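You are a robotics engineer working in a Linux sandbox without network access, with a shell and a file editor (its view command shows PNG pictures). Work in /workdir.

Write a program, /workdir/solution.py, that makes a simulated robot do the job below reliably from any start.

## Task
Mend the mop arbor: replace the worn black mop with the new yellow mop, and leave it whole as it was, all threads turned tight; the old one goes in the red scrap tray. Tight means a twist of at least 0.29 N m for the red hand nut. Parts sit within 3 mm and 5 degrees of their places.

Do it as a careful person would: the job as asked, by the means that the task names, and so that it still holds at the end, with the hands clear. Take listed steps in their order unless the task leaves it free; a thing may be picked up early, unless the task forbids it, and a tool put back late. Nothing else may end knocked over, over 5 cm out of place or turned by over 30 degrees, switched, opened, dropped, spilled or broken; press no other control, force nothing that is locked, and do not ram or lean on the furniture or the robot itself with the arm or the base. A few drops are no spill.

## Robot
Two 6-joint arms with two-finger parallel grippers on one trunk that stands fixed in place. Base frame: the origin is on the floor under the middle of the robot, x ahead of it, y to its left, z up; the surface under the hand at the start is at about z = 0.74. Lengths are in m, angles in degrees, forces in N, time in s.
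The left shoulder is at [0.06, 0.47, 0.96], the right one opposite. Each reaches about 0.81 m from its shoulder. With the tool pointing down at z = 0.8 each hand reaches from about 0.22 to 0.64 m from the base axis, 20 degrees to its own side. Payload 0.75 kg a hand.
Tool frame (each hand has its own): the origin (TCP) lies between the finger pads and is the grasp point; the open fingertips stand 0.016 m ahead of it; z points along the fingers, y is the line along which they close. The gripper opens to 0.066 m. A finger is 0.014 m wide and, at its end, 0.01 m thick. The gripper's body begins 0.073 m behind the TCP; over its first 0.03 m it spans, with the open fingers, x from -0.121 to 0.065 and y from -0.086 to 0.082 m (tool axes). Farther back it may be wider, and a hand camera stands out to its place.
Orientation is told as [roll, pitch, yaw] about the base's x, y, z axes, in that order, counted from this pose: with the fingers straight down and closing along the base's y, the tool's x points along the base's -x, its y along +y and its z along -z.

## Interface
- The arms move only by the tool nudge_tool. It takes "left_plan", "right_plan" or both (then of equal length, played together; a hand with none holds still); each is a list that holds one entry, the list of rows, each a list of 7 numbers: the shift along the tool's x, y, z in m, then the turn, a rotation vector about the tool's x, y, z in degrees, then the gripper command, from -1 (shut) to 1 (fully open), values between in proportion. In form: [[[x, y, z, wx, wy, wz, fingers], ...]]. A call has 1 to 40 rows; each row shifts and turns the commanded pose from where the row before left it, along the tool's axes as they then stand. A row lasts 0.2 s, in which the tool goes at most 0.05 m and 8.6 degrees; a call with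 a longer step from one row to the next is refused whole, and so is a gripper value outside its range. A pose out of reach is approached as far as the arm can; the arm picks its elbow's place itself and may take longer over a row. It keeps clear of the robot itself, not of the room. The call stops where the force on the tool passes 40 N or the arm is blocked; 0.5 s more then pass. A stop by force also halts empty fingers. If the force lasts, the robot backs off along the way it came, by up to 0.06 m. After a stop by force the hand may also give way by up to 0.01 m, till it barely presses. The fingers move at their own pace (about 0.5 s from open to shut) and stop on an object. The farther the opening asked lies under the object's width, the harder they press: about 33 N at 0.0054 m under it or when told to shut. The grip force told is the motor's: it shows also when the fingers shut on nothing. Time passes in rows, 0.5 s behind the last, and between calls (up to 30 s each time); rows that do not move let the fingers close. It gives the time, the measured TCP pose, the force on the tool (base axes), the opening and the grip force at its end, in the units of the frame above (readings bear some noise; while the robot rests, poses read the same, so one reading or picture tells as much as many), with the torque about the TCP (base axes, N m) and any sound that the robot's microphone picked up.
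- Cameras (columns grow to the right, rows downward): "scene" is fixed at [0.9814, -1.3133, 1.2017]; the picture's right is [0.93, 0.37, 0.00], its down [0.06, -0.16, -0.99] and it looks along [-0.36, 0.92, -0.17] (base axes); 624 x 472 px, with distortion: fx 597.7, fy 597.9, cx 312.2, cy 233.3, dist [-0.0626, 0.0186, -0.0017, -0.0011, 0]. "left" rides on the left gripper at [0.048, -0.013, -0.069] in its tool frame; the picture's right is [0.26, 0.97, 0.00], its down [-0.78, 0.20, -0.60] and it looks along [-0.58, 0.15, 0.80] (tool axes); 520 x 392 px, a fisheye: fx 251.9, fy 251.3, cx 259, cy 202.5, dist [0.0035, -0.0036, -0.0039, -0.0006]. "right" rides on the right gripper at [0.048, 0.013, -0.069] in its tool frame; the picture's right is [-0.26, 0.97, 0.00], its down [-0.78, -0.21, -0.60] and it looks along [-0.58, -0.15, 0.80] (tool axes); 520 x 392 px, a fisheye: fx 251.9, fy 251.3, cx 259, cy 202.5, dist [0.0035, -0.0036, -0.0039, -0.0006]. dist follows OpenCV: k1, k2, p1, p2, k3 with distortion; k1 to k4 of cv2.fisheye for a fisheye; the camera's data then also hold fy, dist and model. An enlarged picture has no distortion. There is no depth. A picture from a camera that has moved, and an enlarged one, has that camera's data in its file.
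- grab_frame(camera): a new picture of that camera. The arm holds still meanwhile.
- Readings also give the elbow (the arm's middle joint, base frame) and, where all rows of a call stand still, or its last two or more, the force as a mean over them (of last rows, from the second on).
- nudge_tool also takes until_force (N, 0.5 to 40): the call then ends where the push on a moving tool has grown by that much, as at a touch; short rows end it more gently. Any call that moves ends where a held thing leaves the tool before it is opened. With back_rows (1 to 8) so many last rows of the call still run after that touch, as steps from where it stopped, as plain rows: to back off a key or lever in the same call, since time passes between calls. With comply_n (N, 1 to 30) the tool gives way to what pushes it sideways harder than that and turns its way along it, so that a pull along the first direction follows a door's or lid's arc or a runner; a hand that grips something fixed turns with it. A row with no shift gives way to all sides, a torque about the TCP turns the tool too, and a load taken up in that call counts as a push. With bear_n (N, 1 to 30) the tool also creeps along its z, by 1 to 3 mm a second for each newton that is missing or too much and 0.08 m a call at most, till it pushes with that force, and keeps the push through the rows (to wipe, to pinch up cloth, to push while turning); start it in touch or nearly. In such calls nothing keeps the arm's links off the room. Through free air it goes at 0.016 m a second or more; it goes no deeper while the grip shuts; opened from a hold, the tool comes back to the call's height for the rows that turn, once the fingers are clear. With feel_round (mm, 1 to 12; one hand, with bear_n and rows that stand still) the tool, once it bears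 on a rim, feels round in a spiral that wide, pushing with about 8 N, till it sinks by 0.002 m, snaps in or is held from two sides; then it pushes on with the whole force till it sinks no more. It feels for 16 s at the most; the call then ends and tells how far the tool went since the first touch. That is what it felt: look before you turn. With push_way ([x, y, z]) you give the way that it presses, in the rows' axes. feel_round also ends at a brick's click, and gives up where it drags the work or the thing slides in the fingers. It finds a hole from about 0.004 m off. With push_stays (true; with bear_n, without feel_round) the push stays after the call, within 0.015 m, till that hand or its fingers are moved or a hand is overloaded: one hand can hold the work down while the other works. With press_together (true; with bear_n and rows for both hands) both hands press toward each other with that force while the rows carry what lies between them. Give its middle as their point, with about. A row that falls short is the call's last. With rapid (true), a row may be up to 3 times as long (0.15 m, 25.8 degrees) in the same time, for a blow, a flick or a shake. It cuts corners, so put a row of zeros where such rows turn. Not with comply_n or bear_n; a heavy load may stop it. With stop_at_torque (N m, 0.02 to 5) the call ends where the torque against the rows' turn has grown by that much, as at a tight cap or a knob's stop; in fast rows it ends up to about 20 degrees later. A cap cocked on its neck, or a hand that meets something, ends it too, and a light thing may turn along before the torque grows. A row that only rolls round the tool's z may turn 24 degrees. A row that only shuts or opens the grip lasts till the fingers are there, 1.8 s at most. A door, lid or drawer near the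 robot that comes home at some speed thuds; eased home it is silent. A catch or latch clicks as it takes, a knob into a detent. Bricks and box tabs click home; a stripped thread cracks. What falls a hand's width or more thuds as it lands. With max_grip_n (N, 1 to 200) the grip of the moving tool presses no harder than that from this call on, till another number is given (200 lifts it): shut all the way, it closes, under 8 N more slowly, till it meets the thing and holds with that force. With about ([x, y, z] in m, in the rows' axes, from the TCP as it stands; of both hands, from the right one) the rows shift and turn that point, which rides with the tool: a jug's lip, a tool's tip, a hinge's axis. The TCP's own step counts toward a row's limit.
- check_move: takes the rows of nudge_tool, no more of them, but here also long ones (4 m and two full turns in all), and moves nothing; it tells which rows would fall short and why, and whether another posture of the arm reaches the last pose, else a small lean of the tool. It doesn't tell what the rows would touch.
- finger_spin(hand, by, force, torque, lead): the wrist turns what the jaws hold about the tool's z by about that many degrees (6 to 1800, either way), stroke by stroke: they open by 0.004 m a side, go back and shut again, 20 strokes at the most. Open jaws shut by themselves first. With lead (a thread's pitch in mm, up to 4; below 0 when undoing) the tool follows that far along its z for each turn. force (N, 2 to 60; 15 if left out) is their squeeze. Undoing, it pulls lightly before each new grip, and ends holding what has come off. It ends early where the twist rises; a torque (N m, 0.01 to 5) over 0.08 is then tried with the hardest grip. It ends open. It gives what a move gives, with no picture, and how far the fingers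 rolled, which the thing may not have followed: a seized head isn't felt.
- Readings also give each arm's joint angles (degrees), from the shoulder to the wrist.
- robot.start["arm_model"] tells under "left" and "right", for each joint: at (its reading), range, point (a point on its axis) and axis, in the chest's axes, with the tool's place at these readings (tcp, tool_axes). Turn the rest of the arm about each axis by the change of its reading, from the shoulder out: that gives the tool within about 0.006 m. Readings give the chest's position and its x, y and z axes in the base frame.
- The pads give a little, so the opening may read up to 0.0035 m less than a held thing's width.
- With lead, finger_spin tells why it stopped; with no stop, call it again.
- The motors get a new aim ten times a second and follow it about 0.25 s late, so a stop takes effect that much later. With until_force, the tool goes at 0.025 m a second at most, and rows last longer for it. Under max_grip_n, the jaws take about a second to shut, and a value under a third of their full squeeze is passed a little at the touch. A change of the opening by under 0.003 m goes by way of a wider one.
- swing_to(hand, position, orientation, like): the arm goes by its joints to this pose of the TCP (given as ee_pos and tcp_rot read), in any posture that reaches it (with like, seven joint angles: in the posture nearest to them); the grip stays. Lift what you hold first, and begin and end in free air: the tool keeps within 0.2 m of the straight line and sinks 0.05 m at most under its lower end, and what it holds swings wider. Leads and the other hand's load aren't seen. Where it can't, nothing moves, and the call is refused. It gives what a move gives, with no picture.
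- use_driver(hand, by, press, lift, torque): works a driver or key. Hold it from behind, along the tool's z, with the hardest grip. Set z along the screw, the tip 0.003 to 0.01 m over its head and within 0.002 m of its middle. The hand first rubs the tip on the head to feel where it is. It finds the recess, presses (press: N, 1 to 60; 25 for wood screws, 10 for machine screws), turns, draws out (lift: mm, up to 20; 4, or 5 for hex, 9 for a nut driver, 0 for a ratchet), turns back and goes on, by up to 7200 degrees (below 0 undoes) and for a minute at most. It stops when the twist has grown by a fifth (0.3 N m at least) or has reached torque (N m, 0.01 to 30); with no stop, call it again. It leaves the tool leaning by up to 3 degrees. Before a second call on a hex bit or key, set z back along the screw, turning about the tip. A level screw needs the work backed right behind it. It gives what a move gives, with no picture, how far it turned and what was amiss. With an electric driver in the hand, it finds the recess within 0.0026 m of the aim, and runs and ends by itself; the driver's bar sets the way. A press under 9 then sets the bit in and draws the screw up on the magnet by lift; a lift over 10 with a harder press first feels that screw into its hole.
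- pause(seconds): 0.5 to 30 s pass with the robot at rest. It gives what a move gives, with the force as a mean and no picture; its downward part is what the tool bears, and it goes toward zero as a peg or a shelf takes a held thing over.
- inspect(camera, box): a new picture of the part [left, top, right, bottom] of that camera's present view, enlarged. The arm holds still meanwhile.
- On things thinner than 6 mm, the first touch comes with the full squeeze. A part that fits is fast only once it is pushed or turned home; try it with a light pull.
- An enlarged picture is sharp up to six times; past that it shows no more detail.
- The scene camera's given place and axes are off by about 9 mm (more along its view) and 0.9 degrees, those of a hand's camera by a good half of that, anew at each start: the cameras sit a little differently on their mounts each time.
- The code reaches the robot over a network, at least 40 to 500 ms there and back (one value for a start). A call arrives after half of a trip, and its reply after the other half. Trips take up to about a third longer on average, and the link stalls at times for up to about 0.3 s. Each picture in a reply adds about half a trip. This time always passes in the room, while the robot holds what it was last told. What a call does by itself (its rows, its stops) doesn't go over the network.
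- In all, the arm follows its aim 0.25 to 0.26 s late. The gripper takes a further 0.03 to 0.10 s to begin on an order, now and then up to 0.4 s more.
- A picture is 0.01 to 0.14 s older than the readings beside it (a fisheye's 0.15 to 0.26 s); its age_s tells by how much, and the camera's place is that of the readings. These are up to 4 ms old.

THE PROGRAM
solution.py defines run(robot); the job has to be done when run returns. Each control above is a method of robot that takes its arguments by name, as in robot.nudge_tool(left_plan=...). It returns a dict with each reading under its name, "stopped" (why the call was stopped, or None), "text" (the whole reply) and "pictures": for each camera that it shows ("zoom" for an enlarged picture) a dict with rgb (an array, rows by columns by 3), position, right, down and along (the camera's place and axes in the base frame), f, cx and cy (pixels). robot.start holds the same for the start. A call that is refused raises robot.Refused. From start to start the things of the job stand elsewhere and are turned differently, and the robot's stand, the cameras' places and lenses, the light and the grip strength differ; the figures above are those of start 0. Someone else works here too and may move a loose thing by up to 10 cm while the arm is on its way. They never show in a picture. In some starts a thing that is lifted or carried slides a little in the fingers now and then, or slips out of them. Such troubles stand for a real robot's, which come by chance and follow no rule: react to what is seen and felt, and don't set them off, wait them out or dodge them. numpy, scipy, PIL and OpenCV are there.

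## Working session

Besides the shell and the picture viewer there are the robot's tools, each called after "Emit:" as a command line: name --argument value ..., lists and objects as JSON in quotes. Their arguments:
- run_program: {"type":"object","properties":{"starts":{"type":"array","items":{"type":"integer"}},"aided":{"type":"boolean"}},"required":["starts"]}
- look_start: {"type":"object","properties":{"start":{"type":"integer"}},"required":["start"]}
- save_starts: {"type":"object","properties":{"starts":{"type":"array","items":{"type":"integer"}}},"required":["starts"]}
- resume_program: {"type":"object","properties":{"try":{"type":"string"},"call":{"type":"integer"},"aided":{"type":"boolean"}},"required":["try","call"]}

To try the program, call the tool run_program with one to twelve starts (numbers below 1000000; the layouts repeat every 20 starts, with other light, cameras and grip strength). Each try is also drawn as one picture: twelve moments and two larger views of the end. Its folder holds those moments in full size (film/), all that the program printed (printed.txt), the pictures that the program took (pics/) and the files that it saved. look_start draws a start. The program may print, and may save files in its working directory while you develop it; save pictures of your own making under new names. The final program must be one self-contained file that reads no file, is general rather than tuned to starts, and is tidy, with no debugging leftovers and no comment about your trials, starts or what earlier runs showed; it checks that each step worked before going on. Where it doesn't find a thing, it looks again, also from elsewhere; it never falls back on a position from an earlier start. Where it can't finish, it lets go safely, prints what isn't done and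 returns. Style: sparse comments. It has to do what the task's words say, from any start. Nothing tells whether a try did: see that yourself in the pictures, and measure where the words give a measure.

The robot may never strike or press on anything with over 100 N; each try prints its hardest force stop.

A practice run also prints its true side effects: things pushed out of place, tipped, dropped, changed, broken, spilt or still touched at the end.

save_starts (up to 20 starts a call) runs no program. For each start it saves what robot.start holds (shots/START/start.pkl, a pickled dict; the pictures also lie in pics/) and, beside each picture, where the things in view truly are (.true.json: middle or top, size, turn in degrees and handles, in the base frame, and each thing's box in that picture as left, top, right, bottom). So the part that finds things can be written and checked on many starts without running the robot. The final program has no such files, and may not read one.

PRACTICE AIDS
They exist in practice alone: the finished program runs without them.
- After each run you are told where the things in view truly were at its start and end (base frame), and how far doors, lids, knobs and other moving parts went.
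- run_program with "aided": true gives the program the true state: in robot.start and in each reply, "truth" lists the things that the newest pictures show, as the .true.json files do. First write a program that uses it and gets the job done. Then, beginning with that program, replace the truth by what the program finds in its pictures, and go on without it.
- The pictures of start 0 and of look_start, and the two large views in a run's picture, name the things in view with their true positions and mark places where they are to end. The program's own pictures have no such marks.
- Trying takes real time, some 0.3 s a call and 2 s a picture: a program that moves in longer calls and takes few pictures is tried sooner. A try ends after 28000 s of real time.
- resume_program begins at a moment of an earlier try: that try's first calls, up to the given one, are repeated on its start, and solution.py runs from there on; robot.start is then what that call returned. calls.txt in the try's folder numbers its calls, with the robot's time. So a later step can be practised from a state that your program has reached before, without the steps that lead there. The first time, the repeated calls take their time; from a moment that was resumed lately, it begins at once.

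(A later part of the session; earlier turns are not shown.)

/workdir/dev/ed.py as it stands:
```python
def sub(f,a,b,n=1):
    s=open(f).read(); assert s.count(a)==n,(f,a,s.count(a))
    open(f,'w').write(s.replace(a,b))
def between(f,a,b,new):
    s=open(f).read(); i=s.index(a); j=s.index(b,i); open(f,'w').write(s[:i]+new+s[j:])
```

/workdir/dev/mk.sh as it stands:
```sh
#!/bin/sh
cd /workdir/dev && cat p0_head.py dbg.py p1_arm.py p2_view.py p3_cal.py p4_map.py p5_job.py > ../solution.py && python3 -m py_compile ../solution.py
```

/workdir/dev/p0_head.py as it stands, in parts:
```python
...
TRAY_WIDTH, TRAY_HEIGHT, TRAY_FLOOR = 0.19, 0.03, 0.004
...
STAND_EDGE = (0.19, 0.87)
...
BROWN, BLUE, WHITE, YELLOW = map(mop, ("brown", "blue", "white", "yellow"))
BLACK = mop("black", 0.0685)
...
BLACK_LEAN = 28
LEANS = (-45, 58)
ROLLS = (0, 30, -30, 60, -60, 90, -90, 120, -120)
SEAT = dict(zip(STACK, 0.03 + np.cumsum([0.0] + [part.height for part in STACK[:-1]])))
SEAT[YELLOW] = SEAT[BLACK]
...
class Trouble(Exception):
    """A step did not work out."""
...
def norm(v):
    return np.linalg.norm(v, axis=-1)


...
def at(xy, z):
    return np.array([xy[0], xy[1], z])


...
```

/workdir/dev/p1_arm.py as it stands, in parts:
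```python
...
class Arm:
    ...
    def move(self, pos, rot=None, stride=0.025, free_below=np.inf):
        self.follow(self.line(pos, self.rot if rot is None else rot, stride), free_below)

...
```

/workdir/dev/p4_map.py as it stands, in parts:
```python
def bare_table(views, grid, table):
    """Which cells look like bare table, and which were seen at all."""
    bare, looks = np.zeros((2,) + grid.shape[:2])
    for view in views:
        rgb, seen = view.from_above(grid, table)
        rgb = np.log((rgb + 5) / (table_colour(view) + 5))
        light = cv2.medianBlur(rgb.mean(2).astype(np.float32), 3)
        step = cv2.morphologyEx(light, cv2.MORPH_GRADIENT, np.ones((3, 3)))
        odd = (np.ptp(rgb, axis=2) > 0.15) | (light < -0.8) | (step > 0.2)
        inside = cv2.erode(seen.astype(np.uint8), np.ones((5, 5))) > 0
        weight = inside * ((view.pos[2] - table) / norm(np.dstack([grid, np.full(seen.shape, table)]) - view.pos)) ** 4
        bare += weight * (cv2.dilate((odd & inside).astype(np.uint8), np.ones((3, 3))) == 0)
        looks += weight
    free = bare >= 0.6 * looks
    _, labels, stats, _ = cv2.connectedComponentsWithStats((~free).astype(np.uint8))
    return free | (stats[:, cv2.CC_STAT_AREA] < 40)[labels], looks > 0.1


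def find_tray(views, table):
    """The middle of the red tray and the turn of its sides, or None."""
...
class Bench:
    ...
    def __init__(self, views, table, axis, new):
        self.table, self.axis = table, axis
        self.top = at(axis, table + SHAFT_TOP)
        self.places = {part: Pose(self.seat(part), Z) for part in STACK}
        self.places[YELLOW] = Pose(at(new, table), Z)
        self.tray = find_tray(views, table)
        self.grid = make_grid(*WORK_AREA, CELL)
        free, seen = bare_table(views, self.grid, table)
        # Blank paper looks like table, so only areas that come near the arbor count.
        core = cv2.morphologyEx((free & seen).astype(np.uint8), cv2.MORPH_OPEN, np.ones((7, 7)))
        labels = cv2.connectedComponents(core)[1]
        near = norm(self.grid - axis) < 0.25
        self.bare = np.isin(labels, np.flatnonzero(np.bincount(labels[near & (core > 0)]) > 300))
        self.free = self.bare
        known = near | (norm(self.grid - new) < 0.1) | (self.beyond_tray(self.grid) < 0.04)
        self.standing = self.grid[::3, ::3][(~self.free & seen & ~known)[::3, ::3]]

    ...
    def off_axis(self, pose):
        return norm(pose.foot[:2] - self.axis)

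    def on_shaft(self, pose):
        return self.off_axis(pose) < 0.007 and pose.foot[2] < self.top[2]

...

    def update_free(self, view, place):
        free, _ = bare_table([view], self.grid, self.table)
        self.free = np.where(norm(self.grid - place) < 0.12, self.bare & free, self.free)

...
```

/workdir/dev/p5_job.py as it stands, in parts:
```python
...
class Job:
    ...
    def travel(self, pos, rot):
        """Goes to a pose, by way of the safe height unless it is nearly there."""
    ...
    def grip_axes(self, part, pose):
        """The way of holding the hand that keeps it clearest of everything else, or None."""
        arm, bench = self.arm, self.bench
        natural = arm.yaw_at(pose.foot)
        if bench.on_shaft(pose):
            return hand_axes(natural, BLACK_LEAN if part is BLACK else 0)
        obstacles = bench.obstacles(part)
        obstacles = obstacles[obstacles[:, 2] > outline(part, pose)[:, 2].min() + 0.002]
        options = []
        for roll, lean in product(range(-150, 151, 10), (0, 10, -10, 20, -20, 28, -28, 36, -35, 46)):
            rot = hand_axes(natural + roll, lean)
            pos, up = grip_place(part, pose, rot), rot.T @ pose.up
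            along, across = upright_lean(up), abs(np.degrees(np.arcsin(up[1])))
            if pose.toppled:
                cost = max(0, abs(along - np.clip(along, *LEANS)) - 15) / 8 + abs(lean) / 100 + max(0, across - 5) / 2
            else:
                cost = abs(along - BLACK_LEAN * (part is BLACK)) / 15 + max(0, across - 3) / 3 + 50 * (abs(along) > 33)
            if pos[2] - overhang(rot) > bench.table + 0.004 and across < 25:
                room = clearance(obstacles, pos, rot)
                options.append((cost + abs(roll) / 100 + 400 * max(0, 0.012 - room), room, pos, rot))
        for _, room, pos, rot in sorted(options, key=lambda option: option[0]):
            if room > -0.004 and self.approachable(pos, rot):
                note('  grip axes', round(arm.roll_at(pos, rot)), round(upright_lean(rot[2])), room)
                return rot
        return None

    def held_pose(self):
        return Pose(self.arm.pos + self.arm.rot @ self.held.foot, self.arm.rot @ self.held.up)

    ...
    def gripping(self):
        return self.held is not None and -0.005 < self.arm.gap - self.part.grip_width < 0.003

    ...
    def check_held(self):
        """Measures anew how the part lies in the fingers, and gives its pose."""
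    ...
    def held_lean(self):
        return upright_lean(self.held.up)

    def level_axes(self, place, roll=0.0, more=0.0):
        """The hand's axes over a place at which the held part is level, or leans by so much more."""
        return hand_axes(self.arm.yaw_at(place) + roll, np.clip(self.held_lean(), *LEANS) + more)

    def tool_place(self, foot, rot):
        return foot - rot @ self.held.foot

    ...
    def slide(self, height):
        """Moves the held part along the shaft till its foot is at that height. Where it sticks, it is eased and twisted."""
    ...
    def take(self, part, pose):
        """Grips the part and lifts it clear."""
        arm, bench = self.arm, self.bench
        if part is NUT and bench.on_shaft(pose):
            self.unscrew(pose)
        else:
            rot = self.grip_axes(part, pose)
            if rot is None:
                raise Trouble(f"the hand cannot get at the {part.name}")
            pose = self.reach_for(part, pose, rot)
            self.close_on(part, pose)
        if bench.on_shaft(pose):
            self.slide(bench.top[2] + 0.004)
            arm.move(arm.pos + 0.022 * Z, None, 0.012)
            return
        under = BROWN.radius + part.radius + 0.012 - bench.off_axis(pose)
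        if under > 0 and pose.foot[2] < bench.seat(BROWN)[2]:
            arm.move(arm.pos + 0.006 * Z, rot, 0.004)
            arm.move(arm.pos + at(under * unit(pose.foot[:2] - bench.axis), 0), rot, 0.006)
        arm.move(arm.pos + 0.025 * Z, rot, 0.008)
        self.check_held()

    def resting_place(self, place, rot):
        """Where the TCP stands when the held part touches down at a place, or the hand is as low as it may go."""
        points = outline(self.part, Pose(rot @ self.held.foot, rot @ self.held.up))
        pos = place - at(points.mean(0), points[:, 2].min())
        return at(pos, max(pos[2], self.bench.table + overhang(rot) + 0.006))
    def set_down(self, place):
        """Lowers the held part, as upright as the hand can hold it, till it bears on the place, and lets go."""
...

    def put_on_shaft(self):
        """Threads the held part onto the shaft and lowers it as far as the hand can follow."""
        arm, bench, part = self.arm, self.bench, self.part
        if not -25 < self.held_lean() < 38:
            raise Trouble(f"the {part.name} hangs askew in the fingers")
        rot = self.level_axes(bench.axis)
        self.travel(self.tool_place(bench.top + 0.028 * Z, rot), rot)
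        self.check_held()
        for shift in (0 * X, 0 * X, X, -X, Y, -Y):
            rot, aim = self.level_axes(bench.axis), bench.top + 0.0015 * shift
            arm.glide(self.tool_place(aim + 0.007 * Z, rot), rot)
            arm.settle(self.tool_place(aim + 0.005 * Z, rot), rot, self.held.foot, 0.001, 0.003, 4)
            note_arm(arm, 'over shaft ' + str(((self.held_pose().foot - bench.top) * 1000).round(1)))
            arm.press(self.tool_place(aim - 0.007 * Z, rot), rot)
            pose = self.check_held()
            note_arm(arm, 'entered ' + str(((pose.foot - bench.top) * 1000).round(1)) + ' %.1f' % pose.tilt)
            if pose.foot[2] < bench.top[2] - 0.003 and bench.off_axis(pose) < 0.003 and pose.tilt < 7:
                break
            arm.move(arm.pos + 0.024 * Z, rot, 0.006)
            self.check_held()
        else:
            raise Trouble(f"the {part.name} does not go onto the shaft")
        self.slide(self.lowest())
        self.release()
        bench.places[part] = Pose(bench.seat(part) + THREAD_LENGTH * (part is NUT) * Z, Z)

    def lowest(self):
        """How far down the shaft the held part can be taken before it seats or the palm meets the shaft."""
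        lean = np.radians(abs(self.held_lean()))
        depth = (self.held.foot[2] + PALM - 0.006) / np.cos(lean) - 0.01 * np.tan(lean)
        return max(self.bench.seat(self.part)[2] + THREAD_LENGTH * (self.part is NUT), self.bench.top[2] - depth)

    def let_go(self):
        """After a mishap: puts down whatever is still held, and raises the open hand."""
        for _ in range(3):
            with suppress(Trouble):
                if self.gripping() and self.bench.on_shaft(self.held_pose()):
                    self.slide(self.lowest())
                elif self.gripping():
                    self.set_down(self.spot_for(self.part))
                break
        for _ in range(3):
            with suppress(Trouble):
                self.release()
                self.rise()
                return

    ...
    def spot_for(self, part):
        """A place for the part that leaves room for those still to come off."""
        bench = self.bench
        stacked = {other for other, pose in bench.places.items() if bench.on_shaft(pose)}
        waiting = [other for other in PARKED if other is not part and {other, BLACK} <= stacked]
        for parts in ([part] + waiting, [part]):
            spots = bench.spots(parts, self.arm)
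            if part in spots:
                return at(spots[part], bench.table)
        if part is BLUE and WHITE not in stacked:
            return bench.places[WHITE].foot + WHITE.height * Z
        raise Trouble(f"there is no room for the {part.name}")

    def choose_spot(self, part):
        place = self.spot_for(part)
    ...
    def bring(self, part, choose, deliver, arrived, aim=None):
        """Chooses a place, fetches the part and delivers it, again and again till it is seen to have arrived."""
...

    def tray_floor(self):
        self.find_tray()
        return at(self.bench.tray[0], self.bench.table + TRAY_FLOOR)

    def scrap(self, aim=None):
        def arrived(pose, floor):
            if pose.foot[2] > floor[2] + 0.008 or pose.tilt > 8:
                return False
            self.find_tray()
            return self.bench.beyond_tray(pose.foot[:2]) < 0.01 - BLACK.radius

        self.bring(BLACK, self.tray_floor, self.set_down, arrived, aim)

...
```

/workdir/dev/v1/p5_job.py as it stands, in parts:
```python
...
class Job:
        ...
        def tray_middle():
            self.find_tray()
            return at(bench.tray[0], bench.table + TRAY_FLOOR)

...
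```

```bash
cd /workdir; cat dev/p2_view.py dev/p3_cal.py
```

```text
class View:
    """A picture of the hand camera, with the arm's joint angles when it was taken."""

    def __init__(self, picture, arm):
        self.rgb, self.joints, self.gap = picture["rgb"], arm.joints.copy(), arm.gap
        self.focal = np.array([picture["f"], picture["fy"]])
        self.middle = np.array([picture["cx"], picture["cy"]])
        self.fisheye = picture["dist"]
        axes = np.stack([picture["right"], picture["down"], picture["along"]], 1)
        self.mount_pos = arm.read_rot.T @ (picture["position"] - arm.read_pos)
        self.mount_rot = arm.read_rot.T @ Rotation.from_matrix(axes).as_matrix()
        self.white = None
        self.prepare()

    def prepare(self):
        self.smooth = cv2.GaussianBlur(self.rgb.astype(np.float32), (0, 0), 0.7)
        light = np.log(self.smooth + 20)
        dx, dy = cv2.Sobel(light, -1, 1, 0), cv2.Sobel(light, -1, 0, 1)
        strength = (dx * dx + dy * dy).sum(2) + 0.3
        self.edges = np.dstack([(dx * dx - dy * dy).sum(2) / strength, 2 * (dx * dy).sum(2) / strength])

    def place(self, arm, offsets, mount):
        self.tool_pos, self.tool_rot, _ = arm.forward(self.joints + offsets)
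        self.pos = self.tool_pos + self.tool_rot @ (self.mount_pos + mount[:3])
        self.rot = self.tool_rot @ turn(mount[3:]) @ self.mount_rot

    def mask(self, margin=3, hidden=()):
        """Marks the pixels that show neither a finger, the lens's border nor the hull of the hidden points."""
        clear = np.zeros(self.rgb.shape[:2], np.float32)
        clear[2:-2, 2:-2] = 1
        rows, columns = np.indices(clear.shape)
        clear[np.hypot(columns - self.middle[0], rows - self.middle[1]) > 0.485 * clear.shape[1]] = 0
        fingers = [((FINGER + [0, self.gap / 2, 0]) * [1, side, 1]) @ self.tool_rot.T + self.tool_pos for side in (1, -1)]
        for corners in fingers + list(hidden):
            edges = corners[:, None, None] + (corners[None, :, None] - corners[:, None, None]) * np.linspace(0, 1, 6)[:, None]
            cv2.fillConvexPoly(clear, cv2.convexHull(self.project(edges.reshape(-1, 3)).astype(np.int32)), 0)
        self.clear = cv2.erode(clear, np.ones((2 * margin + 1, 2 * margin + 1)))

    def bend(self, theta):
        square = theta * theta
        k1, k2, k3, k4 = self.fisheye
        return theta * (1 + square * (k1 + square * (k2 + square * (k3 + square * k4))))

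    def project(self, points):
        local = (points - self.pos) @ self.rot
        aside = np.hypot(local[..., 0], local[..., 1]) + 1e-9
        theta = np.minimum(np.arctan2(aside, local[..., 2]), 1.5)
        return local[..., :2] * (self.bend(theta) / aside)[..., None] * self.focal + self.middle

    def sight(self, pixels):
        """Directions in the camera's own axes."""
        flat = (pixels - self.middle) / self.focal
        theta = bent = np.minimum(norm(flat), 1.3)
        for _ in range(5):
            theta = theta + bent - self.bend(theta)
        return np.concatenate([unit(flat) * np.sin(theta)[..., None], np.cos(theta)[..., None]], -1)

    def sample(self, pixels, image=None):
        pixels = pixels.astype(np.float32)
        return (cv2.remap(self.smooth if image is None else image, pixels, None, cv2.INTER_LINEAR),
                cv2.remap(self.clear, pixels, None, cv2.INTER_LINEAR) > 0.99)

    def from_above(self, grid, z):
        """The picture laid out on a level plane, and which of its cells are seen."""
        return self.sample(self.project(np.dstack([grid, np.full(grid.shape[:2], z)])))


def make_grid(low, high, cell):
    return np.stack(np.meshgrid(np.arange(low[0], high[0], cell), np.arange(low[1], high[1], cell), indexing="ij"), -1)


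def table_colour(view):
    rgb, seen = view.from_above(make_grid(*WORK_AREA, 0.006), TABLE)
    rgb = rgb[seen]
    rgb = rgb[(rgb.min(1) > 0.7 * rgb.max(1)) & (rgb.min(1) > 60)]
    return np.median(rgb, 0) if len(rgb) > 50 else np.full(3, 160.0)


def colour_share(rgb, colour):
    """How well each pixel has that colour, from 0 to 1. The table's colour is (1, 1, 1)."""
    r, g, b = np.moveaxis(rgb + 0.02, -1, 0)
    top, low = np.maximum(np.maximum(r, g), b), np.minimum(np.minimum(r, g), b)

    def over(value, limit, width):
        return np.clip((value - limit) / width + 0.5, 0, 1)

    if colour == "red":
        return over(1 - g / r, 0.25, 0.2) * over(b / g, 0.68, 0.2) * over(r, 0.3, 0.1)
    if colour == "yellow":
        return over(1 - b / g, 0.35, 0.2) * over(g / r, 0.7, 0.08) * over(r, 0.5, 0.2)
    if colour == "brass":
        return over(1 - b / g, 0.2, 0.2) * over(g / r, 0.55, 0.1) * over(r / g, 0.97, 0.05)
    if colour == "brown":
        return over(1 - b / g, 0.3, 0.2) * over(r / g, 1.4, 0.15) * over(r, 0.25, 0.1)
    if colour == "blue":
        return over(1 - r / b, 0.35, 0.2) * over(b, 0.3, 0.1)
    if colour == "black":
        return over(-top, -0.4, 0.15) * over(low / top, 0.5, 0.2)
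    grey = over(low / top, 0.7, 0.15)
    return grey * over(low, 0.6, 0.2) if colour == "white" else grey


def ring_kernel(inner, outer, cell):
    reach = int(outer / cell) + 2
    offsets = np.stack(np.mgrid[-reach:reach + 1, -reach:reach + 1], -1) * cell
    r = norm(offsets)
    kernel = np.clip(np.minimum(r - inner, outer - r) / cell + 0.5, 0, 1)
    return (kernel / kernel.sum()).astype(np.float32), np.arctan2(offsets[..., 1], offsets[..., 0]).astype(np.float32)


def spread(image, kernel):
    return cv2.filter2D(image.astype(np.float32), -1, kernel, borderType=cv2.BORDER_CONSTANT)


def colour_map(view, part, grid, foot):
    """How much each cell looks like the middle of a ring of the part's colour."""
    cell = grid[1, 0, 0] - grid[0, 0, 0]
    inner, outer, level = part.band
    rgb, seen = view.from_above(grid, foot + level)
    share = colour_share(rgb / view.white, part.colour) * seen

    def mean(low, high, least):
        kernel = ring_kernel(low, high, cell)[0]
        return spread(share, kernel) / np.maximum(spread(seen, kernel), least)

    score = mean(inner, outer, 0.6)
    if part.colour not in ("white", "steel"):
        score -= 2 * mean(part.radius * 1.25, part.radius * 1.25 + 0.012, 0.2) + mean(-1, inner * 0.5, 0.2)
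    return score


def rim_map(view, part, grid, foot):
    """How much each cell looks like the middle of the part's rims."""
    cell = grid[1, 0, 0] - grid[0, 0, 0]
    score = 0
    for radius, level, _ in part.rims:
        rgb, seen = view.from_above(grid, foot + level)
        seen = cv2.erode(seen.astype(np.float32), np.ones((3, 3)))
        rgb = np.log(rgb + 20)
        dx, dy = cv2.Sobel(rgb, -1, 0, 1), cv2.Sobel(rgb, -1, 1, 0)
        strength = (dx * dx + dy * dy).sum(2) + 0.25
        kernel, way = ring_kernel(radius - cell, radius + cell, cell)
        along = spread(seen * (dx * dx - dy * dy).sum(2) / strength, kernel * np.cos(2 * way))
        across = spread(seen * 2 * (dx * dy).sum(2) / strength, kernel * np.sin(2 * way))
        score = score + (along + across) / np.maximum(spread(seen, kernel), 0.5)
    return score / len(part.rims)


def ring(up, count):
    """Directions all round one axis, or round each of several."""
    turns = np.linspace(0, 2 * np.pi, count, endpoint=False)[:, None]
    first = unit(np.cross([0.01, 1.0, 0.0], up))
    return np.cos(turns) * first[..., None, :] + np.sin(turns) * np.cross(up, first)[..., None, :]


def rim_pixels(view, foot, up, rim, count):
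    """The outline of a rim in the picture: its pixels, their normals and their heights on the part."""
    radius, top, bottom = rim
    out, foot, up = ring(up, count), foot[..., None, :], up[..., None, :]
    level = np.where((out * (view.pos - foot)).sum(-1) > radius, bottom, top)
    points = foot + radius * out + level[..., None] * up
    pixels = view.project(points)
    tangent = unit(view.project(points + 1e-4 * np.roll(out, -count // 4, -2)) - pixels)
    return pixels, tangent[..., ::-1] * [1, -1], level


def rim_support(view, part, feet, ups, blur):
    """For each of many poses, how well the picture's edges run along the part's rims."""
    edges, score = cv2.GaussianBlur(view.edges, (0, 0), blur), 0
    for rim in part.rims:
        pixels, normals, _ = rim_pixels(view, feet, ups, rim, 28)
        found, seen = view.sample(pixels, edges)
        x, y = normals[..., 0], normals[..., 1]
        score = score + (seen * (found[..., 0] * (x * x - y * y) + found[..., 1] * 2 * x * y)).sum(1) / (seen.sum(1) + 6)
    return score / len(part.rims)


def rim_edges(view, part, foot, up, reach):
    """The edges near the part's rims: sight lines, each with its rim's radius and height. Also how many were sought."""
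    found, total = [], 0
    width = np.clip(reach * view.focal[0] / norm(foot - view.pos), 2.0, 14.0)
    steps = np.arange(-width - 1, width + 1.01, 0.5)
    for rim in part.rims:
        pixels, normals, level = rim_pixels(view, foot, up, rim, 72)
        profile, seen = view.sample(pixels[:, None] + steps[:, None] * normals[:, None])
        slope = norm(profile[:, 2:] - profile[:, :-2])
        peak = slope[:, 1:-1].argmax(1) + 1
        before, top, after = (slope[np.arange(len(peak)), peak + i] for i in (-1, 0, 1))
        shift = steps[peak + 1] + 0.25 * (before - after) / np.minimum(before - 2 * top + after, -1e-3)
        good = seen.all(1) & (top > 2.5) & (top >= before) & (top >= after)
        total += seen.all(1).sum()
        sight = view.sight(pixels + shift[:, None] * normals)
        found.append(np.c_[sight, np.full(len(level), rim[0]), level][good])
    return np.vstack(found), total


def rim_misses(view, edges, foot, up):
    """How far each sight line passes from its rim, in pixels."""
    lines = edges[:, :3] @ view.rot.T
    fall = lines @ up
    far = ((foot - view.pos) @ up + edges[:, 4]) / fall
    out = view.pos + far[:, None] * lines - foot - edges[:, 4:5] * up
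    slant = np.hypot(1, (unit(out) * lines).sum(1) / fall)
    return (norm(out) - edges[:, 3]) / (far * slant) * view.focal[0]


def tint(view, part, shares, feet, ups):
    """For each of many poses, how much of the part's top has its colour."""
    inner, outer, level = part.band
    radii = np.tile(np.linspace(inner, outer, 5)[1:-1], 12)[:, None]
    found, seen = view.sample(view.project(feet[:, None] + radii * ring(ups, 36) + level * ups[:, None]), shares)
    return (found * seen).sum(1) / np.maximum(seen.sum(1), 6)


@dataclass
class Pose:
    """Where a part is. Share and tint say how much of its rims and its colour a picture showed there."""
    foot: np.ndarray
    up: np.ndarray
    share: float = 0.0
    tint: float = 1.0

    @property
    def good(self):
        return self.share > 0.42 and self.tint > 0.4

    @property
    def tilt(self):
        return angle(self.up, Z)

    @property
    def toppled(self):
        return self.tilt > 40

    @property
    def upturned(self):
        return self.tilt > 140


def outline(part, pose):
    """Points round the edges of the part's solids."""
    out = ring(pose.up, 36)
    return np.vstack([pose.foot + level * pose.up + radius * out
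                      for _, radius, *levels in part.solids for level in levels])


def fit_part(view, part, foot, up=Z, reach=0.003, rise=0.002, tilt=1e-4):
    """Fits the part's rims to the picture; rise and tilt say how far its height and axis may be off."""
    basis = np.vstack([ring(up, 4)[:2], up])

    def pose(x):
        axis = unit(up + tilt * x[3:] @ basis[:2])
        return foot + part.height * (up - axis) + (x[:3] * [0.01, 0.01, rise]) @ basis, axis

    x = np.zeros(5)
    for width in sorted({reach, max(reach / 2, 0.0008), 0.0008, 0.0005}, reverse=True):
        edges, total = rim_edges(view, part, *pose(x), width)
        if len(edges) < 12:
            return Pose(foot, up)
        x = least_squares(lambda v: np.r_[rim_misses(view, edges, *pose(v)), np.repeat(v, 8) * 0.25], x,
                          loss="cauchy", f_scale=0.5 if width < reach else 1.5, max_nfev=25).x
    limit = max(0.8, 0.0004 * view.focal[0] / norm(foot - view.pos))
    count = (abs(rim_misses(view, edges, *pose(x))) < limit).sum()
    return Pose(*pose(x), count / max(total, 30 * len(part.rims)))


def locate(view, part, guess, aside, rise, tilt, count=1200):
    """Searches round a guessed pose. The limits are in metres and degrees."""
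    random = np.random.default_rng(0)
    basis = np.vstack([ring(guess.up, 4)[:2], guess.up])
    top = guess.foot + part.height * guess.up
    sight = unit(top - view.pos)
    # Height is sought along the line of sight, where it changes the picture least.
    ways = np.vstack([basis[:2], sight / min(sight @ guess.up, -0.3)])
    limits = np.array([aside, aside, rise, np.radians(tilt), np.radians(tilt)])

    def poses(x):
        ups = unit(guess.up + x[..., 3:] @ basis[:2])
        return top + x[..., :3] @ ways - part.height * ups, ups

    shares = colour_share(view.smooth / view.white, part.colour).astype(np.float32)
    pixel = norm(top - view.pos) / view.focal[0]
    x = random.uniform(-1, 1, (2 * count, 5)) * limits
    x[:count // 2] *= 0.35
    for blur, scatter in ((2.2, 0.22), (1.5, 0.12), (1.0, 0.06), (0.7, 0.03), (0.5, 0)):
        score = rim_support(view, part, *poses(x), blur) + 0.3 * tint(view, part, shares, *poses(x))
        score -= 0.01 * ((x / limits) ** 2).sum(1)
        best = x[np.argsort(-score)[:24]]
        jitter = scatter * limits
        jitter[:2] = np.minimum(jitter[:2], blur * pixel)
        x = np.repeat(best, count // 48, 0) + random.normal(size=(count // 48 * 24, 5)) * jitter
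    pose = fit_part(view, part, *poses(best[0]), 0.001, rise / 2, np.radians(tilt) / 2)
    pose.tint = tint(view, part, shares, pose.foot[None], pose.up[None])[0]
    return pose


def covered(part, eye, sights, feet, ups):
    """For many poses, the solid that each sight line meets first, or -1 where it meets none."""
    eye, sights, ups = (np.float32(v) for v in (eye - feet, sights, ups))
    height, climb = (eye * ups).sum(1)[:, None], ups @ sights.T + 1e-7
    a, b, c = 1.00001 - climb ** 2, eye @ sights.T - height * climb, norm(eye)[:, None] ** 2 - height ** 2
    nearest, first = np.full_like(a, np.inf), np.full(a.shape, -1, np.int8)
    for index, (_, radius, bottom, top) in enumerate(part.solids):
        root = np.sqrt(np.maximum(b * b - a * (c - radius ** 2), 0))
        faces = (bottom - height) / climb, (top - height) / climb
        enter = np.maximum(np.minimum(*faces), (-b - root) / a)
        met = enter < np.minimum(np.minimum(np.maximum(*faces), (root - b) / a), nearest)
        nearest[met], first[met] = enter[met], index
    ends = np.array([-height / climb, (part.height - height) / climb])
    first[(a * ends ** 2 + 2 * b * ends + c < BORE ** 2).all(0)] = -1
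    return first


def locate_by_colour(view, part, guess, aside, rise, tilt, count=480):
    """Like locate, for a part that may lie any way up: matches its solids to the patches of their colours."""
    random = np.random.default_rng(0)
    level = np.mean(part.solids[0][2:])
    middle = guess.foot + level * guess.up
    sight = unit(middle - view.pos)
    basis = np.vstack([ring(sight, 4)[:2], sight])
    reach = part.radius + aside + 0.004
    points = middle + make_grid((-reach, -reach), (reach, reach), reach / 24) @ basis[:2]
    rgb, seen = view.sample(view.project(points))
    sights = unit(points - view.pos)[seen]
    brightened = 3 * rgb[seen] / view.white
    shares = np.array([colour_share(brightened, solid[0]) for solid in part.solids])

    def scores(shifts, ups):
        first = covered(part, view.pos, sights, middle + shifts @ basis - level * ups, ups)
        areas = np.array([(first == index).sum(1) for index in range(len(shares))]) + 1.0
        hits = np.array([(first == index) @ share for index, share in enumerate(shares)]) + 0.5
        filled = hits / areas
        return 2 * hits[0] / (areas[0] + shares[0].sum() + 10) - 0.2 * (1 - filled[1:]).sum(0), filled[0]

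    limits = np.array([aside, aside, rise])
    shifts = random.uniform(-0.6, 0.6, (2 * count, 3)) * limits
    ups = unit(guess.up + np.radians(tilt) / 2 * random.normal(size=(2 * count, 3)))
    for scatter in (0.3, 0.2, 0.12, 0.07, 0.04, 0.02):
        # Poses with the top towards the camera and away from it look alike, so the best of both kinds are kept.
        order = np.argsort(-scores(shifts, ups)[0])
        facing = (ups @ sight)[order] < 0
        best = np.resize(np.r_[order[facing][:8], order[~facing][:8]], count)
        jitter = scatter * random.normal(size=(2, count, 3))
        shifts = np.clip(shifts[best] + jitter[0] * [0.008, 0.008, rise], -limits, limits)
        ups = unit(ups[best] + jitter[1] * min(1.0, np.radians(2 * tilt)))
    match, filled = scores(shifts, ups)
    best = match.argmax()
    return Pose(middle + shifts[best] @ basis - level * ups[best], ups[best], 2 * match[best] - 1, filled[best])


def patches(view, part, level):
    """Where on a level the picture has a patch of the part's colour and about its size."""
    grid = make_grid(*WORK_AREA, 0.002)
    rgb, seen = view.from_above(grid, level + part.height)
    mask = seen & (colour_share(rgb / view.white, part.colour) > 0.5)
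    _, _, stats, middles = cv2.connectedComponentsWithStats(mask.astype(np.uint8))
    size = stats[:, cv2.CC_STAT_AREA] * 0.002 ** 2 / (np.pi * part.radius ** 2)
    return [Pose(at(grid[0, 0] + 0.002 * middle[::-1], level), Z) for middle in middles[(size > 0.12) & (size < 3)]]


def candidates(view, part, level):
    """The places on a level that look most like the part."""
    grid = make_grid(*WORK_AREA, 0.002)
    score, found = rim_map(view, part, grid, level) + colour_map(view, part, grid, level), []
    for _ in range(4):
        place = grid[np.unravel_index(score.argmax(), score.shape)]
        found.append(Pose(at(place, level), Z))
        score[norm(grid - place) < 0.03] = -9
    return found


def spot(view, part, foot, least=0.65):
    """The rough place of a coloured part, or None."""
    grid = make_grid(*WORK_AREA, 0.002)
    score = colour_map(view, part, grid, foot)
    if score.max() < least:
        return None
    near = norm(grid - grid[np.unravel_index(score.argmax(), score.shape)]) < 0.02
    return grid[near & (score > score.max() - 0.04)].mean(0)


def calibrate(arm, views):
    """Finds the joint offsets, the camera's mount, the table's height and the arbor's and new mop's places."""
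    spreads = np.r_[np.radians([0.01, 2, 2, 2, 2, 2]), np.full(3, 0.005), np.radians([0.5, 0.5, 0.5]), 0.005]

    def apply(x):
        values = x[:13] * spreads
        for view in views:
            view.place(arm, values[:6], values[6:12])
        table = TABLE + values[12]
        arbor, new = x[13:15] / 100, x[15:17] / 100
        return {NUT: at(arbor, table + SEAT[NUT]), TOP_MOP: at(arbor, table + SEAT[WHITE]), YELLOW: at(new, table)}

    apply(np.zeros(17))
    sights, places = [], {NUT: [], YELLOW: []}
    for view in views:
        view.mask(10)
        for part, foot in ((NUT, TABLE + SEAT[NUT]), (YELLOW, TABLE)):
            place = spot(view, part, foot)
            if place is not None:
                places[part].append(place)
                sights.append((view, part, view.sight(view.project(at(place, foot + part.band[2])))))
    if len(places[NUT]) < 4 or len(places[YELLOW]) < 2:
        raise Trouble("the arbor and the new mop were not seen well enough")

    def rough(x):
        feet = apply(x)
        misses = [(unit(feet[part] + part.band[2] * Z - view.pos) - view.rot @ sight) * 100 for view, part, sight in sights]
        return np.r_[np.concatenate(misses), x[:13] * 0.5]

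    x = np.r_[np.zeros(13), np.median(places[NUT], 0) * 100, np.median(places[YELLOW], 0) * 100]
    for scale in (3.0, 0.7):
        x = least_squares(rough, x, loss="cauchy", f_scale=scale, max_nfev=30).x

    def fine(x):
        feet = apply(x)
        misses = [rim_misses(view, edges, feet[part], Z) for view, part, edges in rims]
        return np.r_[np.concatenate(misses), np.repeat(x[:13], 16) * 0.25]

    rims = []
    for part, foot in apply(x).items():
        for view in views:
            view.mask()
            fit = fit_part(view, part, foot, reach=0.005, rise=0.004, tilt=0.01)
            if fit.good and norm(fit.foot - foot) < 0.012:
                rims.append((view, part, rim_edges(view, part, fit.foot, fit.up, 0.0005)[0]))
    if len(rims) < 10:
        raise Trouble("the arbor and the new mop were not seen well enough")
    for scale in (2.0, 0.5):
        x = least_squares(fine, x, loss="cauchy", f_scale=scale, max_nfev=20).x
    if np.median(abs(fine(x))) > 0.8:
        raise Trouble("the pictures do not agree with each other")
    values, feet = x[:13] * spreads, apply(x)
    note("calibrated", len(sights), len(rims), np.median(abs(fine(x))), np.degrees(values[:6]), values[6:9] * 1000, np.degrees(values[9:12]), feet[NUT], feet[YELLOW])
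    return values[:6], values[6:12], feet[YELLOW][2], feet[NUT][:2], feet[YELLOW][:2]
```

```bash
cd /workdir/dev; cat > /tmp/e.py <<'EOF'
from ed import *
sub('p5_job.py','''        arm.move(arm.pos + 0.025 * Z, rot, 0.008)
        self.check_held()
''','''        arm.move(arm.pos + 0.025 * Z, rot, 0.008)
        under = STAND_EDGE[0] + part.radius + 0.02 - self.held_pose().foot[0]
        if under > 0.002:
            arm.move(arm.pos + 0.012 * Z, rot, 0.008)
            arm.move(arm.pos + under * X, rot, 0.01)
        self.check_held()
''')
sub('p5_job.py','''        if not -25 < self.held_lean() < 38:
            raise Trouble(f"the {part.name} hangs askew in the fingers")
        rot = self.level_axes(bench.axis)
        self.travel(self.tool_place(bench.top + 0.028 * Z, rot), rot)
        self.check_held()
        for shift in (0 * X, 0 * X, X, -X, Y, -Y):
            rot, aim = self.level_axes(bench.axis), bench.top + 0.0015 * shift
''','''        rot = self.shaft_axes()
        self.travel(self.tool_place(bench.top + 0.028 * Z, rot), rot)
        self.check_held()
        for shift in (0 * X, 0 * X, X, -X, Y, -Y):
            rot, aim = self.shaft_axes(), bench.top + 0.0015 * shift
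''')
sub('p5_job.py','''    def put_on_shaft(self):''','''    def shaft_axes(self):
        if not SHAFT_LEANS[0] < self.held_lean() < SHAFT_LEANS[1]:
            raise Trouble(f"the {self.part.name} needs a straighter grip")
        return self.level_axes(self.bench.axis)

    def put_on_shaft(self):''')
sub('p0_head.py','LEANS = (-45, 58)\n','LEANS = (-45, 58)\nSHAFT_LEANS = (-19, 38)\n')
sub('p5_job.py','''                cost = abs(along - BLACK_LEAN * (part is BLACK)) / 15 + max(0, across - 3) / 3 + 50 * (abs(along) > 33)
''','''                cost = abs(along - BLACK_LEAN * (part is BLACK)) / 15 + max(0, across - 3) / 3
                cost += 2 * (along < SHAFT_LEANS[0] + 4) + 50 * (abs(along) > 33)
''')
sub('p5_job.py','''            return bench.places[WHITE].foot + WHITE.height * Z
        raise''','''            return bench.places[WHITE].foot + WHITE.height * Z
        if part not in stacked and bench.off_axis(bench.places[part]) > BROWN.radius + part.radius:
            return at(bench.places[part].foot, bench.table)
        raise''')
sub('p5_job.py','''                if self.gripping() and self.bench.on_shaft(self.held_pose()):
                    self.slide(self.lowest())
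                elif self.gripping():
                    self.set_down(self.spot_for(self.part))
''','''                if self.gripping() and self.bench.on_shaft(self.held_pose()):
                    self.slide(self.lowest())
                elif self.gripping():
                    self.set_down(self.tray_middle() if self.part is BLACK else self.spot_for(self.part))
''')
sub('p5_job.py','''    def tray_floor(self):
        self.find_tray()
        return at(self.bench.tray[0], self.bench.table + TRAY_FLOOR)
''','''    def tray_middle(self):
        if self.held is None:
            self.find_tray()
        return at(self.bench.tray[0], self.bench.table + TRAY_FLOOR)
''')
sub('p5_job.py','self.bring(BLACK, self.tray_floor,','self.bring(BLACK, self.tray_middle,')
sub('p4_map.py','''def bare_table(views, grid, table):
    """Which cells look like bare table, and which were seen at all."""''','''def bare_table(views, grid, table, known):
    """Which cells look like bare table or lie under a known part, and which were seen at all."""''')
sub('p4_map.py','''    free = bare >= 0.6 * looks
''','''    free = (bare >= 0.6 * looks) | known
''')
sub('p4_map.py','''        free, seen = bare_table(views, self.grid, table)
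''','''        free, seen = bare_table(views, self.grid, table, self.under_parts())
''')
sub('p4_map.py','''        free, _ = bare_table([view], self.grid, self.table)
''','''        free, _ = bare_table([view], self.grid, self.table, self.under_parts())
''')
sub('p4_map.py','''    def update_free(self, view, place):''','''    def under_parts(self):
        return np.any([norm(self.grid - pose.foot[:2]) < part.radius + 0.012
                       for part, pose in self.places.items() if not self.on_shaft(pose)], 0)

    def update_free(self, view, place):''')
EOF
python3 /tmp/e.py; cat t12.py; cd ..; sh dev/mk.sh
```

```text
from tb import *
note=lambda *a:None
import tb; tb.note=note
ims=[]
for run in sys.argv[1:]:
    arm,V,K=load_run(run); V=V[:11]
    b=Bench(V,K['table'],K['axis'],K['new']); g=b.grid
    acc=0;w=0
    for v in V:
        rgb,seen=v.from_above(g,K['table']); k=seen*((v.pos[2]-0.74)/norm(np.dstack([g,np.full(seen.shape,0.74)])-v.pos))**4
        acc=acc+rgb*k[...,None]; w=w+k
    im=(acc/np.maximum(w,1e-6)[...,None]).astype(np.uint8); im[~b.free]=im[~b.free]//2+[60,0,60]
    S=1.5; im=cv2.resize(im[::-1,::-1],None,fx=S,fy=S)
    P=lambda p:(int((g[0,-1,1]-p[1])/CELL*S),int((g[-1,0,0]-p[0])/CELL*S))
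    for p in b.standing: cv2.circle(im,P(p),1,(0,0,255),-1)
    for r in (0.24,0.54): cv2.circle(im,P(arm.shoulder),int(r/CELL*S),(0,160,0),1)
    for p,x in b.spots(list(PARKED),arm).items(): cv2.circle(im,P(x),int(p.radius/CELL*S),(255,0,0),2)
    ims.append(im)
sheet(ims,3)Traceback (most recent call last):
  File "/tmp/e.py", line 1, in <module>
    from ed import *
ModuleNotFoundError: No module named 'ed'
```

```bash
cd /workdir/dev; PYTHONPATH=. python3 /tmp/e.py; cd ..; sh dev/mk.sh; cd dev; cat tb.py; OMP_NUM_THREADS=1 python3 t12.py 024_start6 024_start9 024_start12 024_start15 024_start16 024_start17 021_start8 021_start10 021_start11
```

```text
import pickle,types,sys
src=''.join(open(f'/workdir/dev/{n}.py').read() for n in ['p0_head','p1_arm','p2_view','p3_cal','p4_map'])
exec(src)
np.set_printoptions(precision=4, suppress=True, linewidth=170)
def fake(st): return types.SimpleNamespace(start=st)
def old(s):
    st,log=pickle.load(open(f'/workdir/runs/005_start{s}/log.pkl','rb')); arm=Arm(fake(st),'left'); V=[]
    for o in log[5:]:
        arm.read(o); v=View(o['pictures']['left'],arm); v.place(arm,np.zeros(6),np.zeros(6)); v.mask(10); V.append(v)
    T={t['name']:np.array(t['centre']) for t in st['truth'] if 'centre' in t}
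    return arm,V,T
def white_of(v):
    rgb,seen=v.from_above(make_grid([0.25,0.1],[0.55,0.5],0.005),TABLE); return np.median(rgb[seen],0)
note=lambda *a:None
def VW(d):
    v=View.__new__(View); v.__dict__.update(d); return v
def loadall(p):
    out=[]
    with open(p,'rb') as f:
        while True:
            try: out.append(pickle.load(f))
            except EOFError: return out
def load_run(run):
    """views (placed with the final calibration), keeps"""
    D=loadall(f'/workdir/runs/{run}/views.pkl'); K=[d['keep'] for d in D if 'keep' in d and 'start' in d['keep']][0]
    arm=Arm(fake(K['start']),'left'); arm.offsets=K['offsets']; V=[]
    for d in D:
        if 'keep' in d:
            if 'what' in d['keep']: V[-1].keep=d['keep']
        else:
            v=VW(d); v.keep={}; v.prepare(); v.place(arm,K['offsets'],K['mount']); v.mask(); V.append(v)
    w=np.median([table_colour(v) for v in V[:5]],0)
    for v in V: v.white=w
    return arm,V,K
def sheet(ims,cols,out='/tmp/m.png'):
    ims=list(ims)
    while len(ims)%cols: ims.append(np.zeros_like(ims[0]))
    cv2.imwrite(out,np.vstack([np.hstack(ims[i:i+cols]) for i in range(0,len(ims),cols)])[...,::-1])

PARTS={p.name:p for p in (BLACK,BLUE,WHITE,YELLOW,FLANGE,COLLAR,NUT)}
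def truth_map(V,K):
    T={t['name']:np.array(t['centre']) for v in V[:9] for t in v.truth}
    a,y=T['red hand nut'][:2],T['new yellow mop'][:2]; d0=y-a; d1=K['new']-K['axis']
    R=turn(Z*(np.arctan2(d1[1],d1[0])-np.arctan2(d0[1],d0[0])))
    return lambda p: R@(np.array(p)-at(a,0.74))+at(K['axis'],K['table'])
def truth_of(v,part):
    t=[t for t in v.truth if all(w in t['name'] for w in part.name.split())]
    return t[0] if t else None
def draw(v,part,p,size=320,col=(0,255,0)):
    c=v.project(p.foot+part.height/2*p.up); h=int(min(200,1.35*part.radius*v.focal[0]/norm(p.foot-v.pos)))
    im=cv2.resize(cv2.getRectSubPix(v.rgb,(2*h,2*h),tuple(map(float,c))),(size,size),interpolation=cv2.INTER_CUBIC)
    for rim in part.rims:
        for q in rim_pixels(v,p.foot,p.up,rim,36)[0]:
            q=(q-c)*size/(2*h)+size/2-0.5; cv2.circle(im,(int(round(q[0])),int(round(q[1]))),1,col,-1)
    cv2.putText(im,'%.2f'%p.share,(3,14),0,0.5,(255,0,255),1); return im

def load_sees(run):
    """views placed with the final calibration; sees: (view index, keep)"""
    D=loadall(f'/workdir/runs/{run}/views.pkl'); K=[d['keep'] for d in D if 'keep' in d and 'start' in d['keep']][-1]
    arm=Arm(fake(K['start']),'left'); arm.offsets=K['offsets']; V=[]; S=[]
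    for d in D:
        if 'keep' in d:
            if d['keep'].get('what')=='see': S.append((d['n'],d['keep']))
        else: V.append(d)
    class L(dict):
        def __missing__(self,i):
            v=VW(V[i]); v.prepare(); v.place(arm,K['offsets'],K['mount']); v.mask(); self[i]=v; return v
    l=L(); l.count=len(V); return arm,l,S,K
```

View /tmp/m.png

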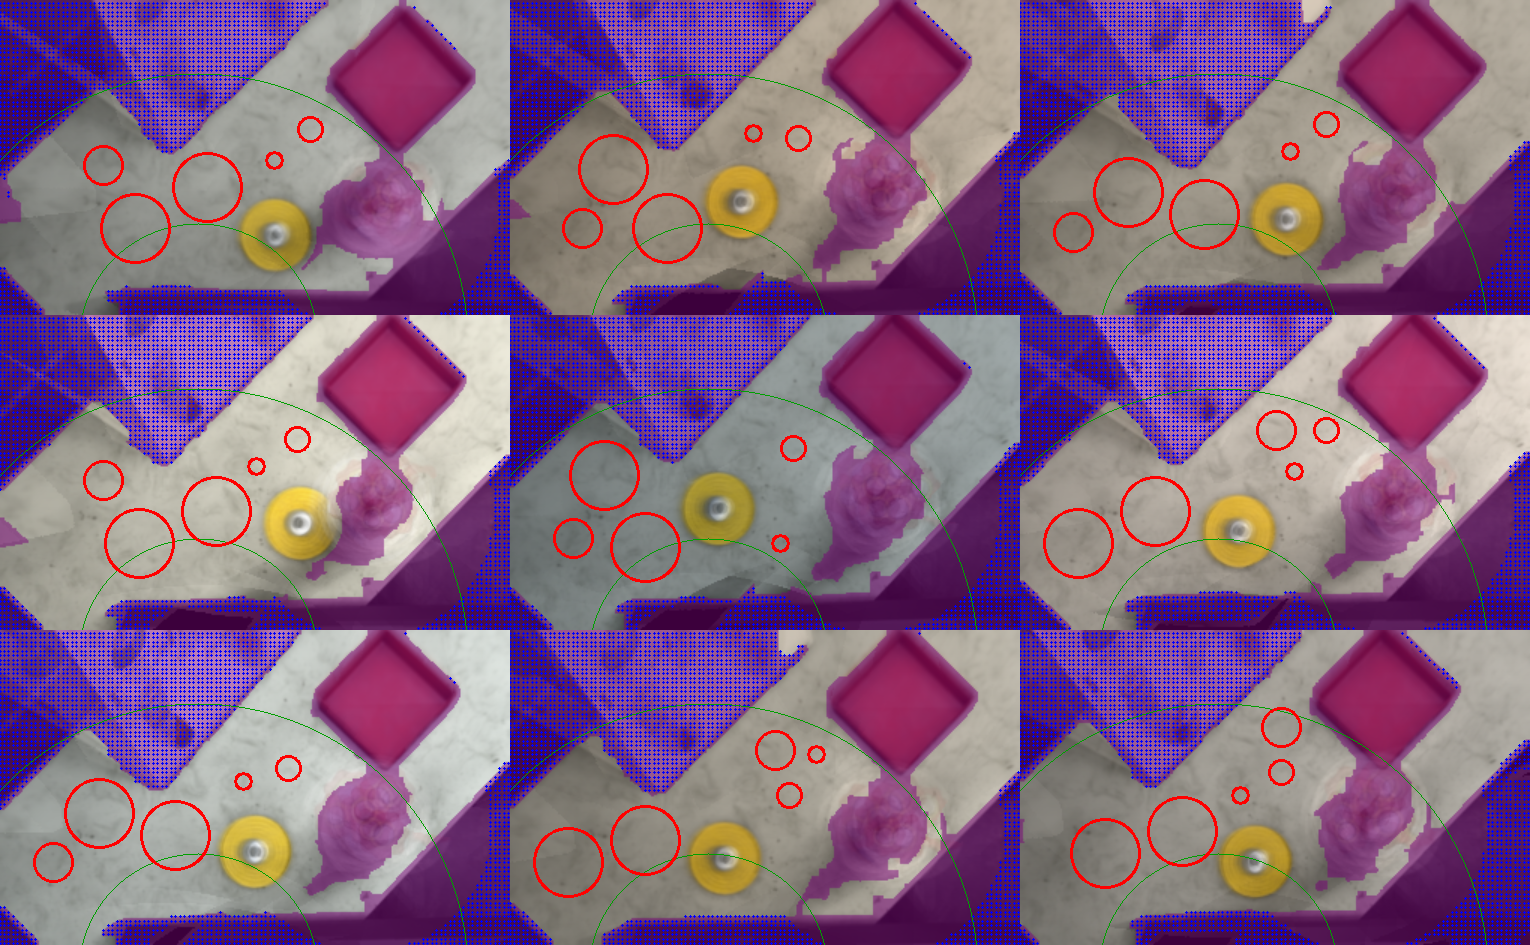

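Emit:
run_program --starts '[17,18,19,7]' --aided true

```text
start 17: the program ran to its end; ended at 814 s after 571 calls; force stops 0; side effects: none; picture: runs/025_start17/film.png
truly, at the start (base frame, m): brown arbor mop middle [0.347, 0.126, 0.781], turned -45.0 degrees; new yellow mop middle [0.305, 0.425, 0.751], turned 166.0 degrees; blue arbor mop middle [0.347, 0.126, 0.825], turned -45.0 degrees; white arbor mop middle [0.347, 0.126, 0.847], turned -45.0 degrees; steel clamp flange middle [0.347, 0.126, 0.864], turned -45.0 degrees; brass collar middle [0.347, 0.126, 0.876], turned -45.0 degrees; red hand nut middle [0.347, 0.126, 0.891], turned -45.0 degrees; worn black mop middle [0.347, 0.126, 0.803], turned -45.0 degrees; red scrap tray top [0.587, 0.084, 0.744], turned -45.0 degrees; red scrap tray middle [0.587, 0.084, 0.755], turned -45.0 degrees
truly, at the end (base frame, m): brown arbor mop middle [0.347, 0.126, 0.781], turned -45.0 degrees; new yellow mop middle [0.346, 0.126, 0.803], turned 125.0 degrees; blue arbor mop middle [0.346, 0.127, 0.825], turned -104.0 degrees; white arbor mop middle [0.347, 0.126, 0.847], turned -25.0 degrees; steel clamp flange middle [0.346, 0.127, 0.864], turned -55.0 degrees; brass collar middle [0.347, 0.126, 0.876], turned -46.0 degrees; red hand nut middle [0.347, 0.126, 0.891], turned -169.0 degrees; worn black mop middle [0.585, 0.084, 0.755], turned -33.0 degrees; red scrap tray top [0.587, 0.084, 0.744], turned -45.0 degrees; red scrap tray middle [0.587, 0.084, 0.755], turned -45.0 degrees; leaflet middle [0.657, 0.455, 0.873], turned -47.0 degrees
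The yellow mop is on, the nut is tight and the black mop is in the scrap tray.

start 18: the program ran to its end; ended at 1035 s after 659 calls; force stops 0; side effects: none; picture: runs/025_start18/film.png
truly, at the start (base frame, m): brown arbor mop middle [0.347, 0.176, 0.781], turned -45.0 degrees; new yellow mop middle [0.328, 0.368, 0.751], turned 140.0 degrees; blue arbor mop middle [0.347, 0.176, 0.825], turned -45.0 degrees; white arbor mop middle [0.347, 0.176, 0.847], turned -45.0 degrees; steel clamp flange middle [0.347, 0.176, 0.864], turned -45.0 degrees; brass collar middle [0.347, 0.176, 0.876], turned -45.0 degrees; red hand nut middle [0.347, 0.176, 0.891], turned -45.0 degrees; worn black mop middle [0.347, 0.176, 0.803], turned -45.0 degrees; red scrap tray top [0.587, 0.134, 0.744], turned -45.0 degrees; red scrap tray middle [0.587, 0.134, 0.755], turned -45.0 degrees
truly, at the end (base frame, m): brown arbor mop middle [0.346, 0.176, 0.781], turned -45.0 degrees; new yellow mop middle [0.346, 0.176, 0.803], turned 114.0 degrees; blue arbor mop middle [0.346, 0.176, 0.825], turned 29.0 degrees; white arbor mop middle [0.346, 0.177, 0.847], turned -42.0 degrees; steel clamp flange middle [0.346, 0.177, 0.864], turned -41.0 degrees; brass collar middle [0.347, 0.175, 0.876], turned -32.0 degrees; red hand nut middle [0.347, 0.176, 0.891], turned -179.0 degrees; worn black mop middle [0.586, 0.135, 0.755], turned -31.0 degrees; red scrap tray top [0.587, 0.134, 0.744], turned -45.0 degrees; red scrap tray middle [0.587, 0.134, 0.755], turned -45.0 degrees; leaflet middle [0.667, 0.497, 0.873], turned -45.0 degrees
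The yellow mop is on, the nut is tight and the black mop is in the scrap tray.

start 19: the program ran to its end; ended at 802 s after 565 calls; force stops 0; side effects: none; picture: runs/025_start19/film.png
truly, at the start (base frame, m): brown arbor mop middle [0.347, 0.126, 0.781], turned -45.0 degrees; new yellow mop middle [0.276, 0.357, 0.751], turned 5.0 degrees; blue arbor mop middle [0.347, 0.126, 0.825], turned -45.0 degrees; white arbor mop middle [0.347, 0.126, 0.847], turned -45.0 degrees; steel clamp flange middle [0.347, 0.126, 0.864], turned -45.0 degrees; brass collar middle [0.347, 0.126, 0.876], turned -45.0 degrees; red hand nut middle [0.347, 0.126, 0.891], turned -45.0 degrees; worn black mop middle [0.347, 0.126, 0.803], turned -45.0 degrees; red scrap tray top [0.587, 0.084, 0.744], turned -45.0 degrees; red scrap tray middle [0.587, 0.084, 0.755], turned -45.0 degrees
truly, at the end (base frame, m): brown arbor mop middle [0.346, 0.126, 0.781], turned -45.0 degrees; new yellow mop middle [0.346, 0.126, 0.803], turned -38.0 degrees; blue arbor mop middle [0.346, 0.126, 0.825], turned 79.0 degrees; white arbor mop middle [0.346, 0.127, 0.847], turned -44.0 degrees; steel clamp flange middle [0.346, 0.126, 0.864], turned -75.0 degrees; brass collar middle [0.346, 0.127, 0.876], turned -51.0 degrees; red hand nut middle [0.347, 0.126, 0.891], turned -167.0 degrees; worn black mop middle [0.584, 0.085, 0.755], turned -31.0 degrees; red scrap tray top [0.587, 0.084, 0.744], turned -45.0 degrees; red scrap tray middle [0.587, 0.084, 0.755], turned -45.0 degrees; leaflet middle [0.664, 0.454, 0.873], turned -46.0 degrees
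The yellow mop is on, the nut is tight and the black mop is in the scrap tray.

start 7: the program ran to its end; ended at 936 s after 583 calls; force stops 0; side effects: none; picture: runs/025_start7/film.png
truly, at the start (base frame, m): brown arbor mop middle [0.347, 0.126, 0.781], turned -45.0 degrees; new yellow mop middle [0.297, 0.28, 0.751], turned -112.0 degrees; blue arbor mop middle [0.347, 0.126, 0.825], turned -45.0 degrees; white arbor mop middle [0.347, 0.126, 0.847], turned -45.0 degrees; steel clamp flange middle [0.347, 0.126, 0.864], turned -45.0 degrees; brass collar middle [0.347, 0.126, 0.876], turned -45.0 degrees; red hand nut middle [0.347, 0.126, 0.891], turned -45.0 degrees; worn black mop middle [0.347, 0.126, 0.803], turned -45.0 degrees; red scrap tray top [0.587, 0.084, 0.744], turned -45.0 degrees; red scrap tray middle [0.587, 0.084, 0.755], turned -45.0 degrees
truly, at the end (base frame, m): brown arbor mop middle [0.347, 0.126, 0.781], turned -45.0 degrees; new yellow mop middle [0.346, 0.127, 0.803], turned -144.0 degrees; blue arbor mop middle [0.347, 0.126, 0.825], turned -25.0 degrees; white arbor mop middle [0.347, 0.127, 0.847], turned -70.0 degrees; steel clamp flange middle [0.346, 0.127, 0.864], turned -48.0 degrees; brass collar middle [0.347, 0.127, 0.876], turned -65.0 degrees; red hand nut middle [0.347, 0.126, 0.891], turned -169.0 degrees; worn black mop middle [0.587, 0.083, 0.755], turned -31.0 degrees; red scrap tray top [0.587, 0.084, 0.744], turned -45.0 degrees; red scrap tray middle [0.587, 0.084, 0.755], turned -45.0 degrees; leaflet middle [0.667, 0.447, 0.873], turned -45.0 degrees
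The yellow mop is on, the nut is tight and the black mop is in the scrap tray.
```

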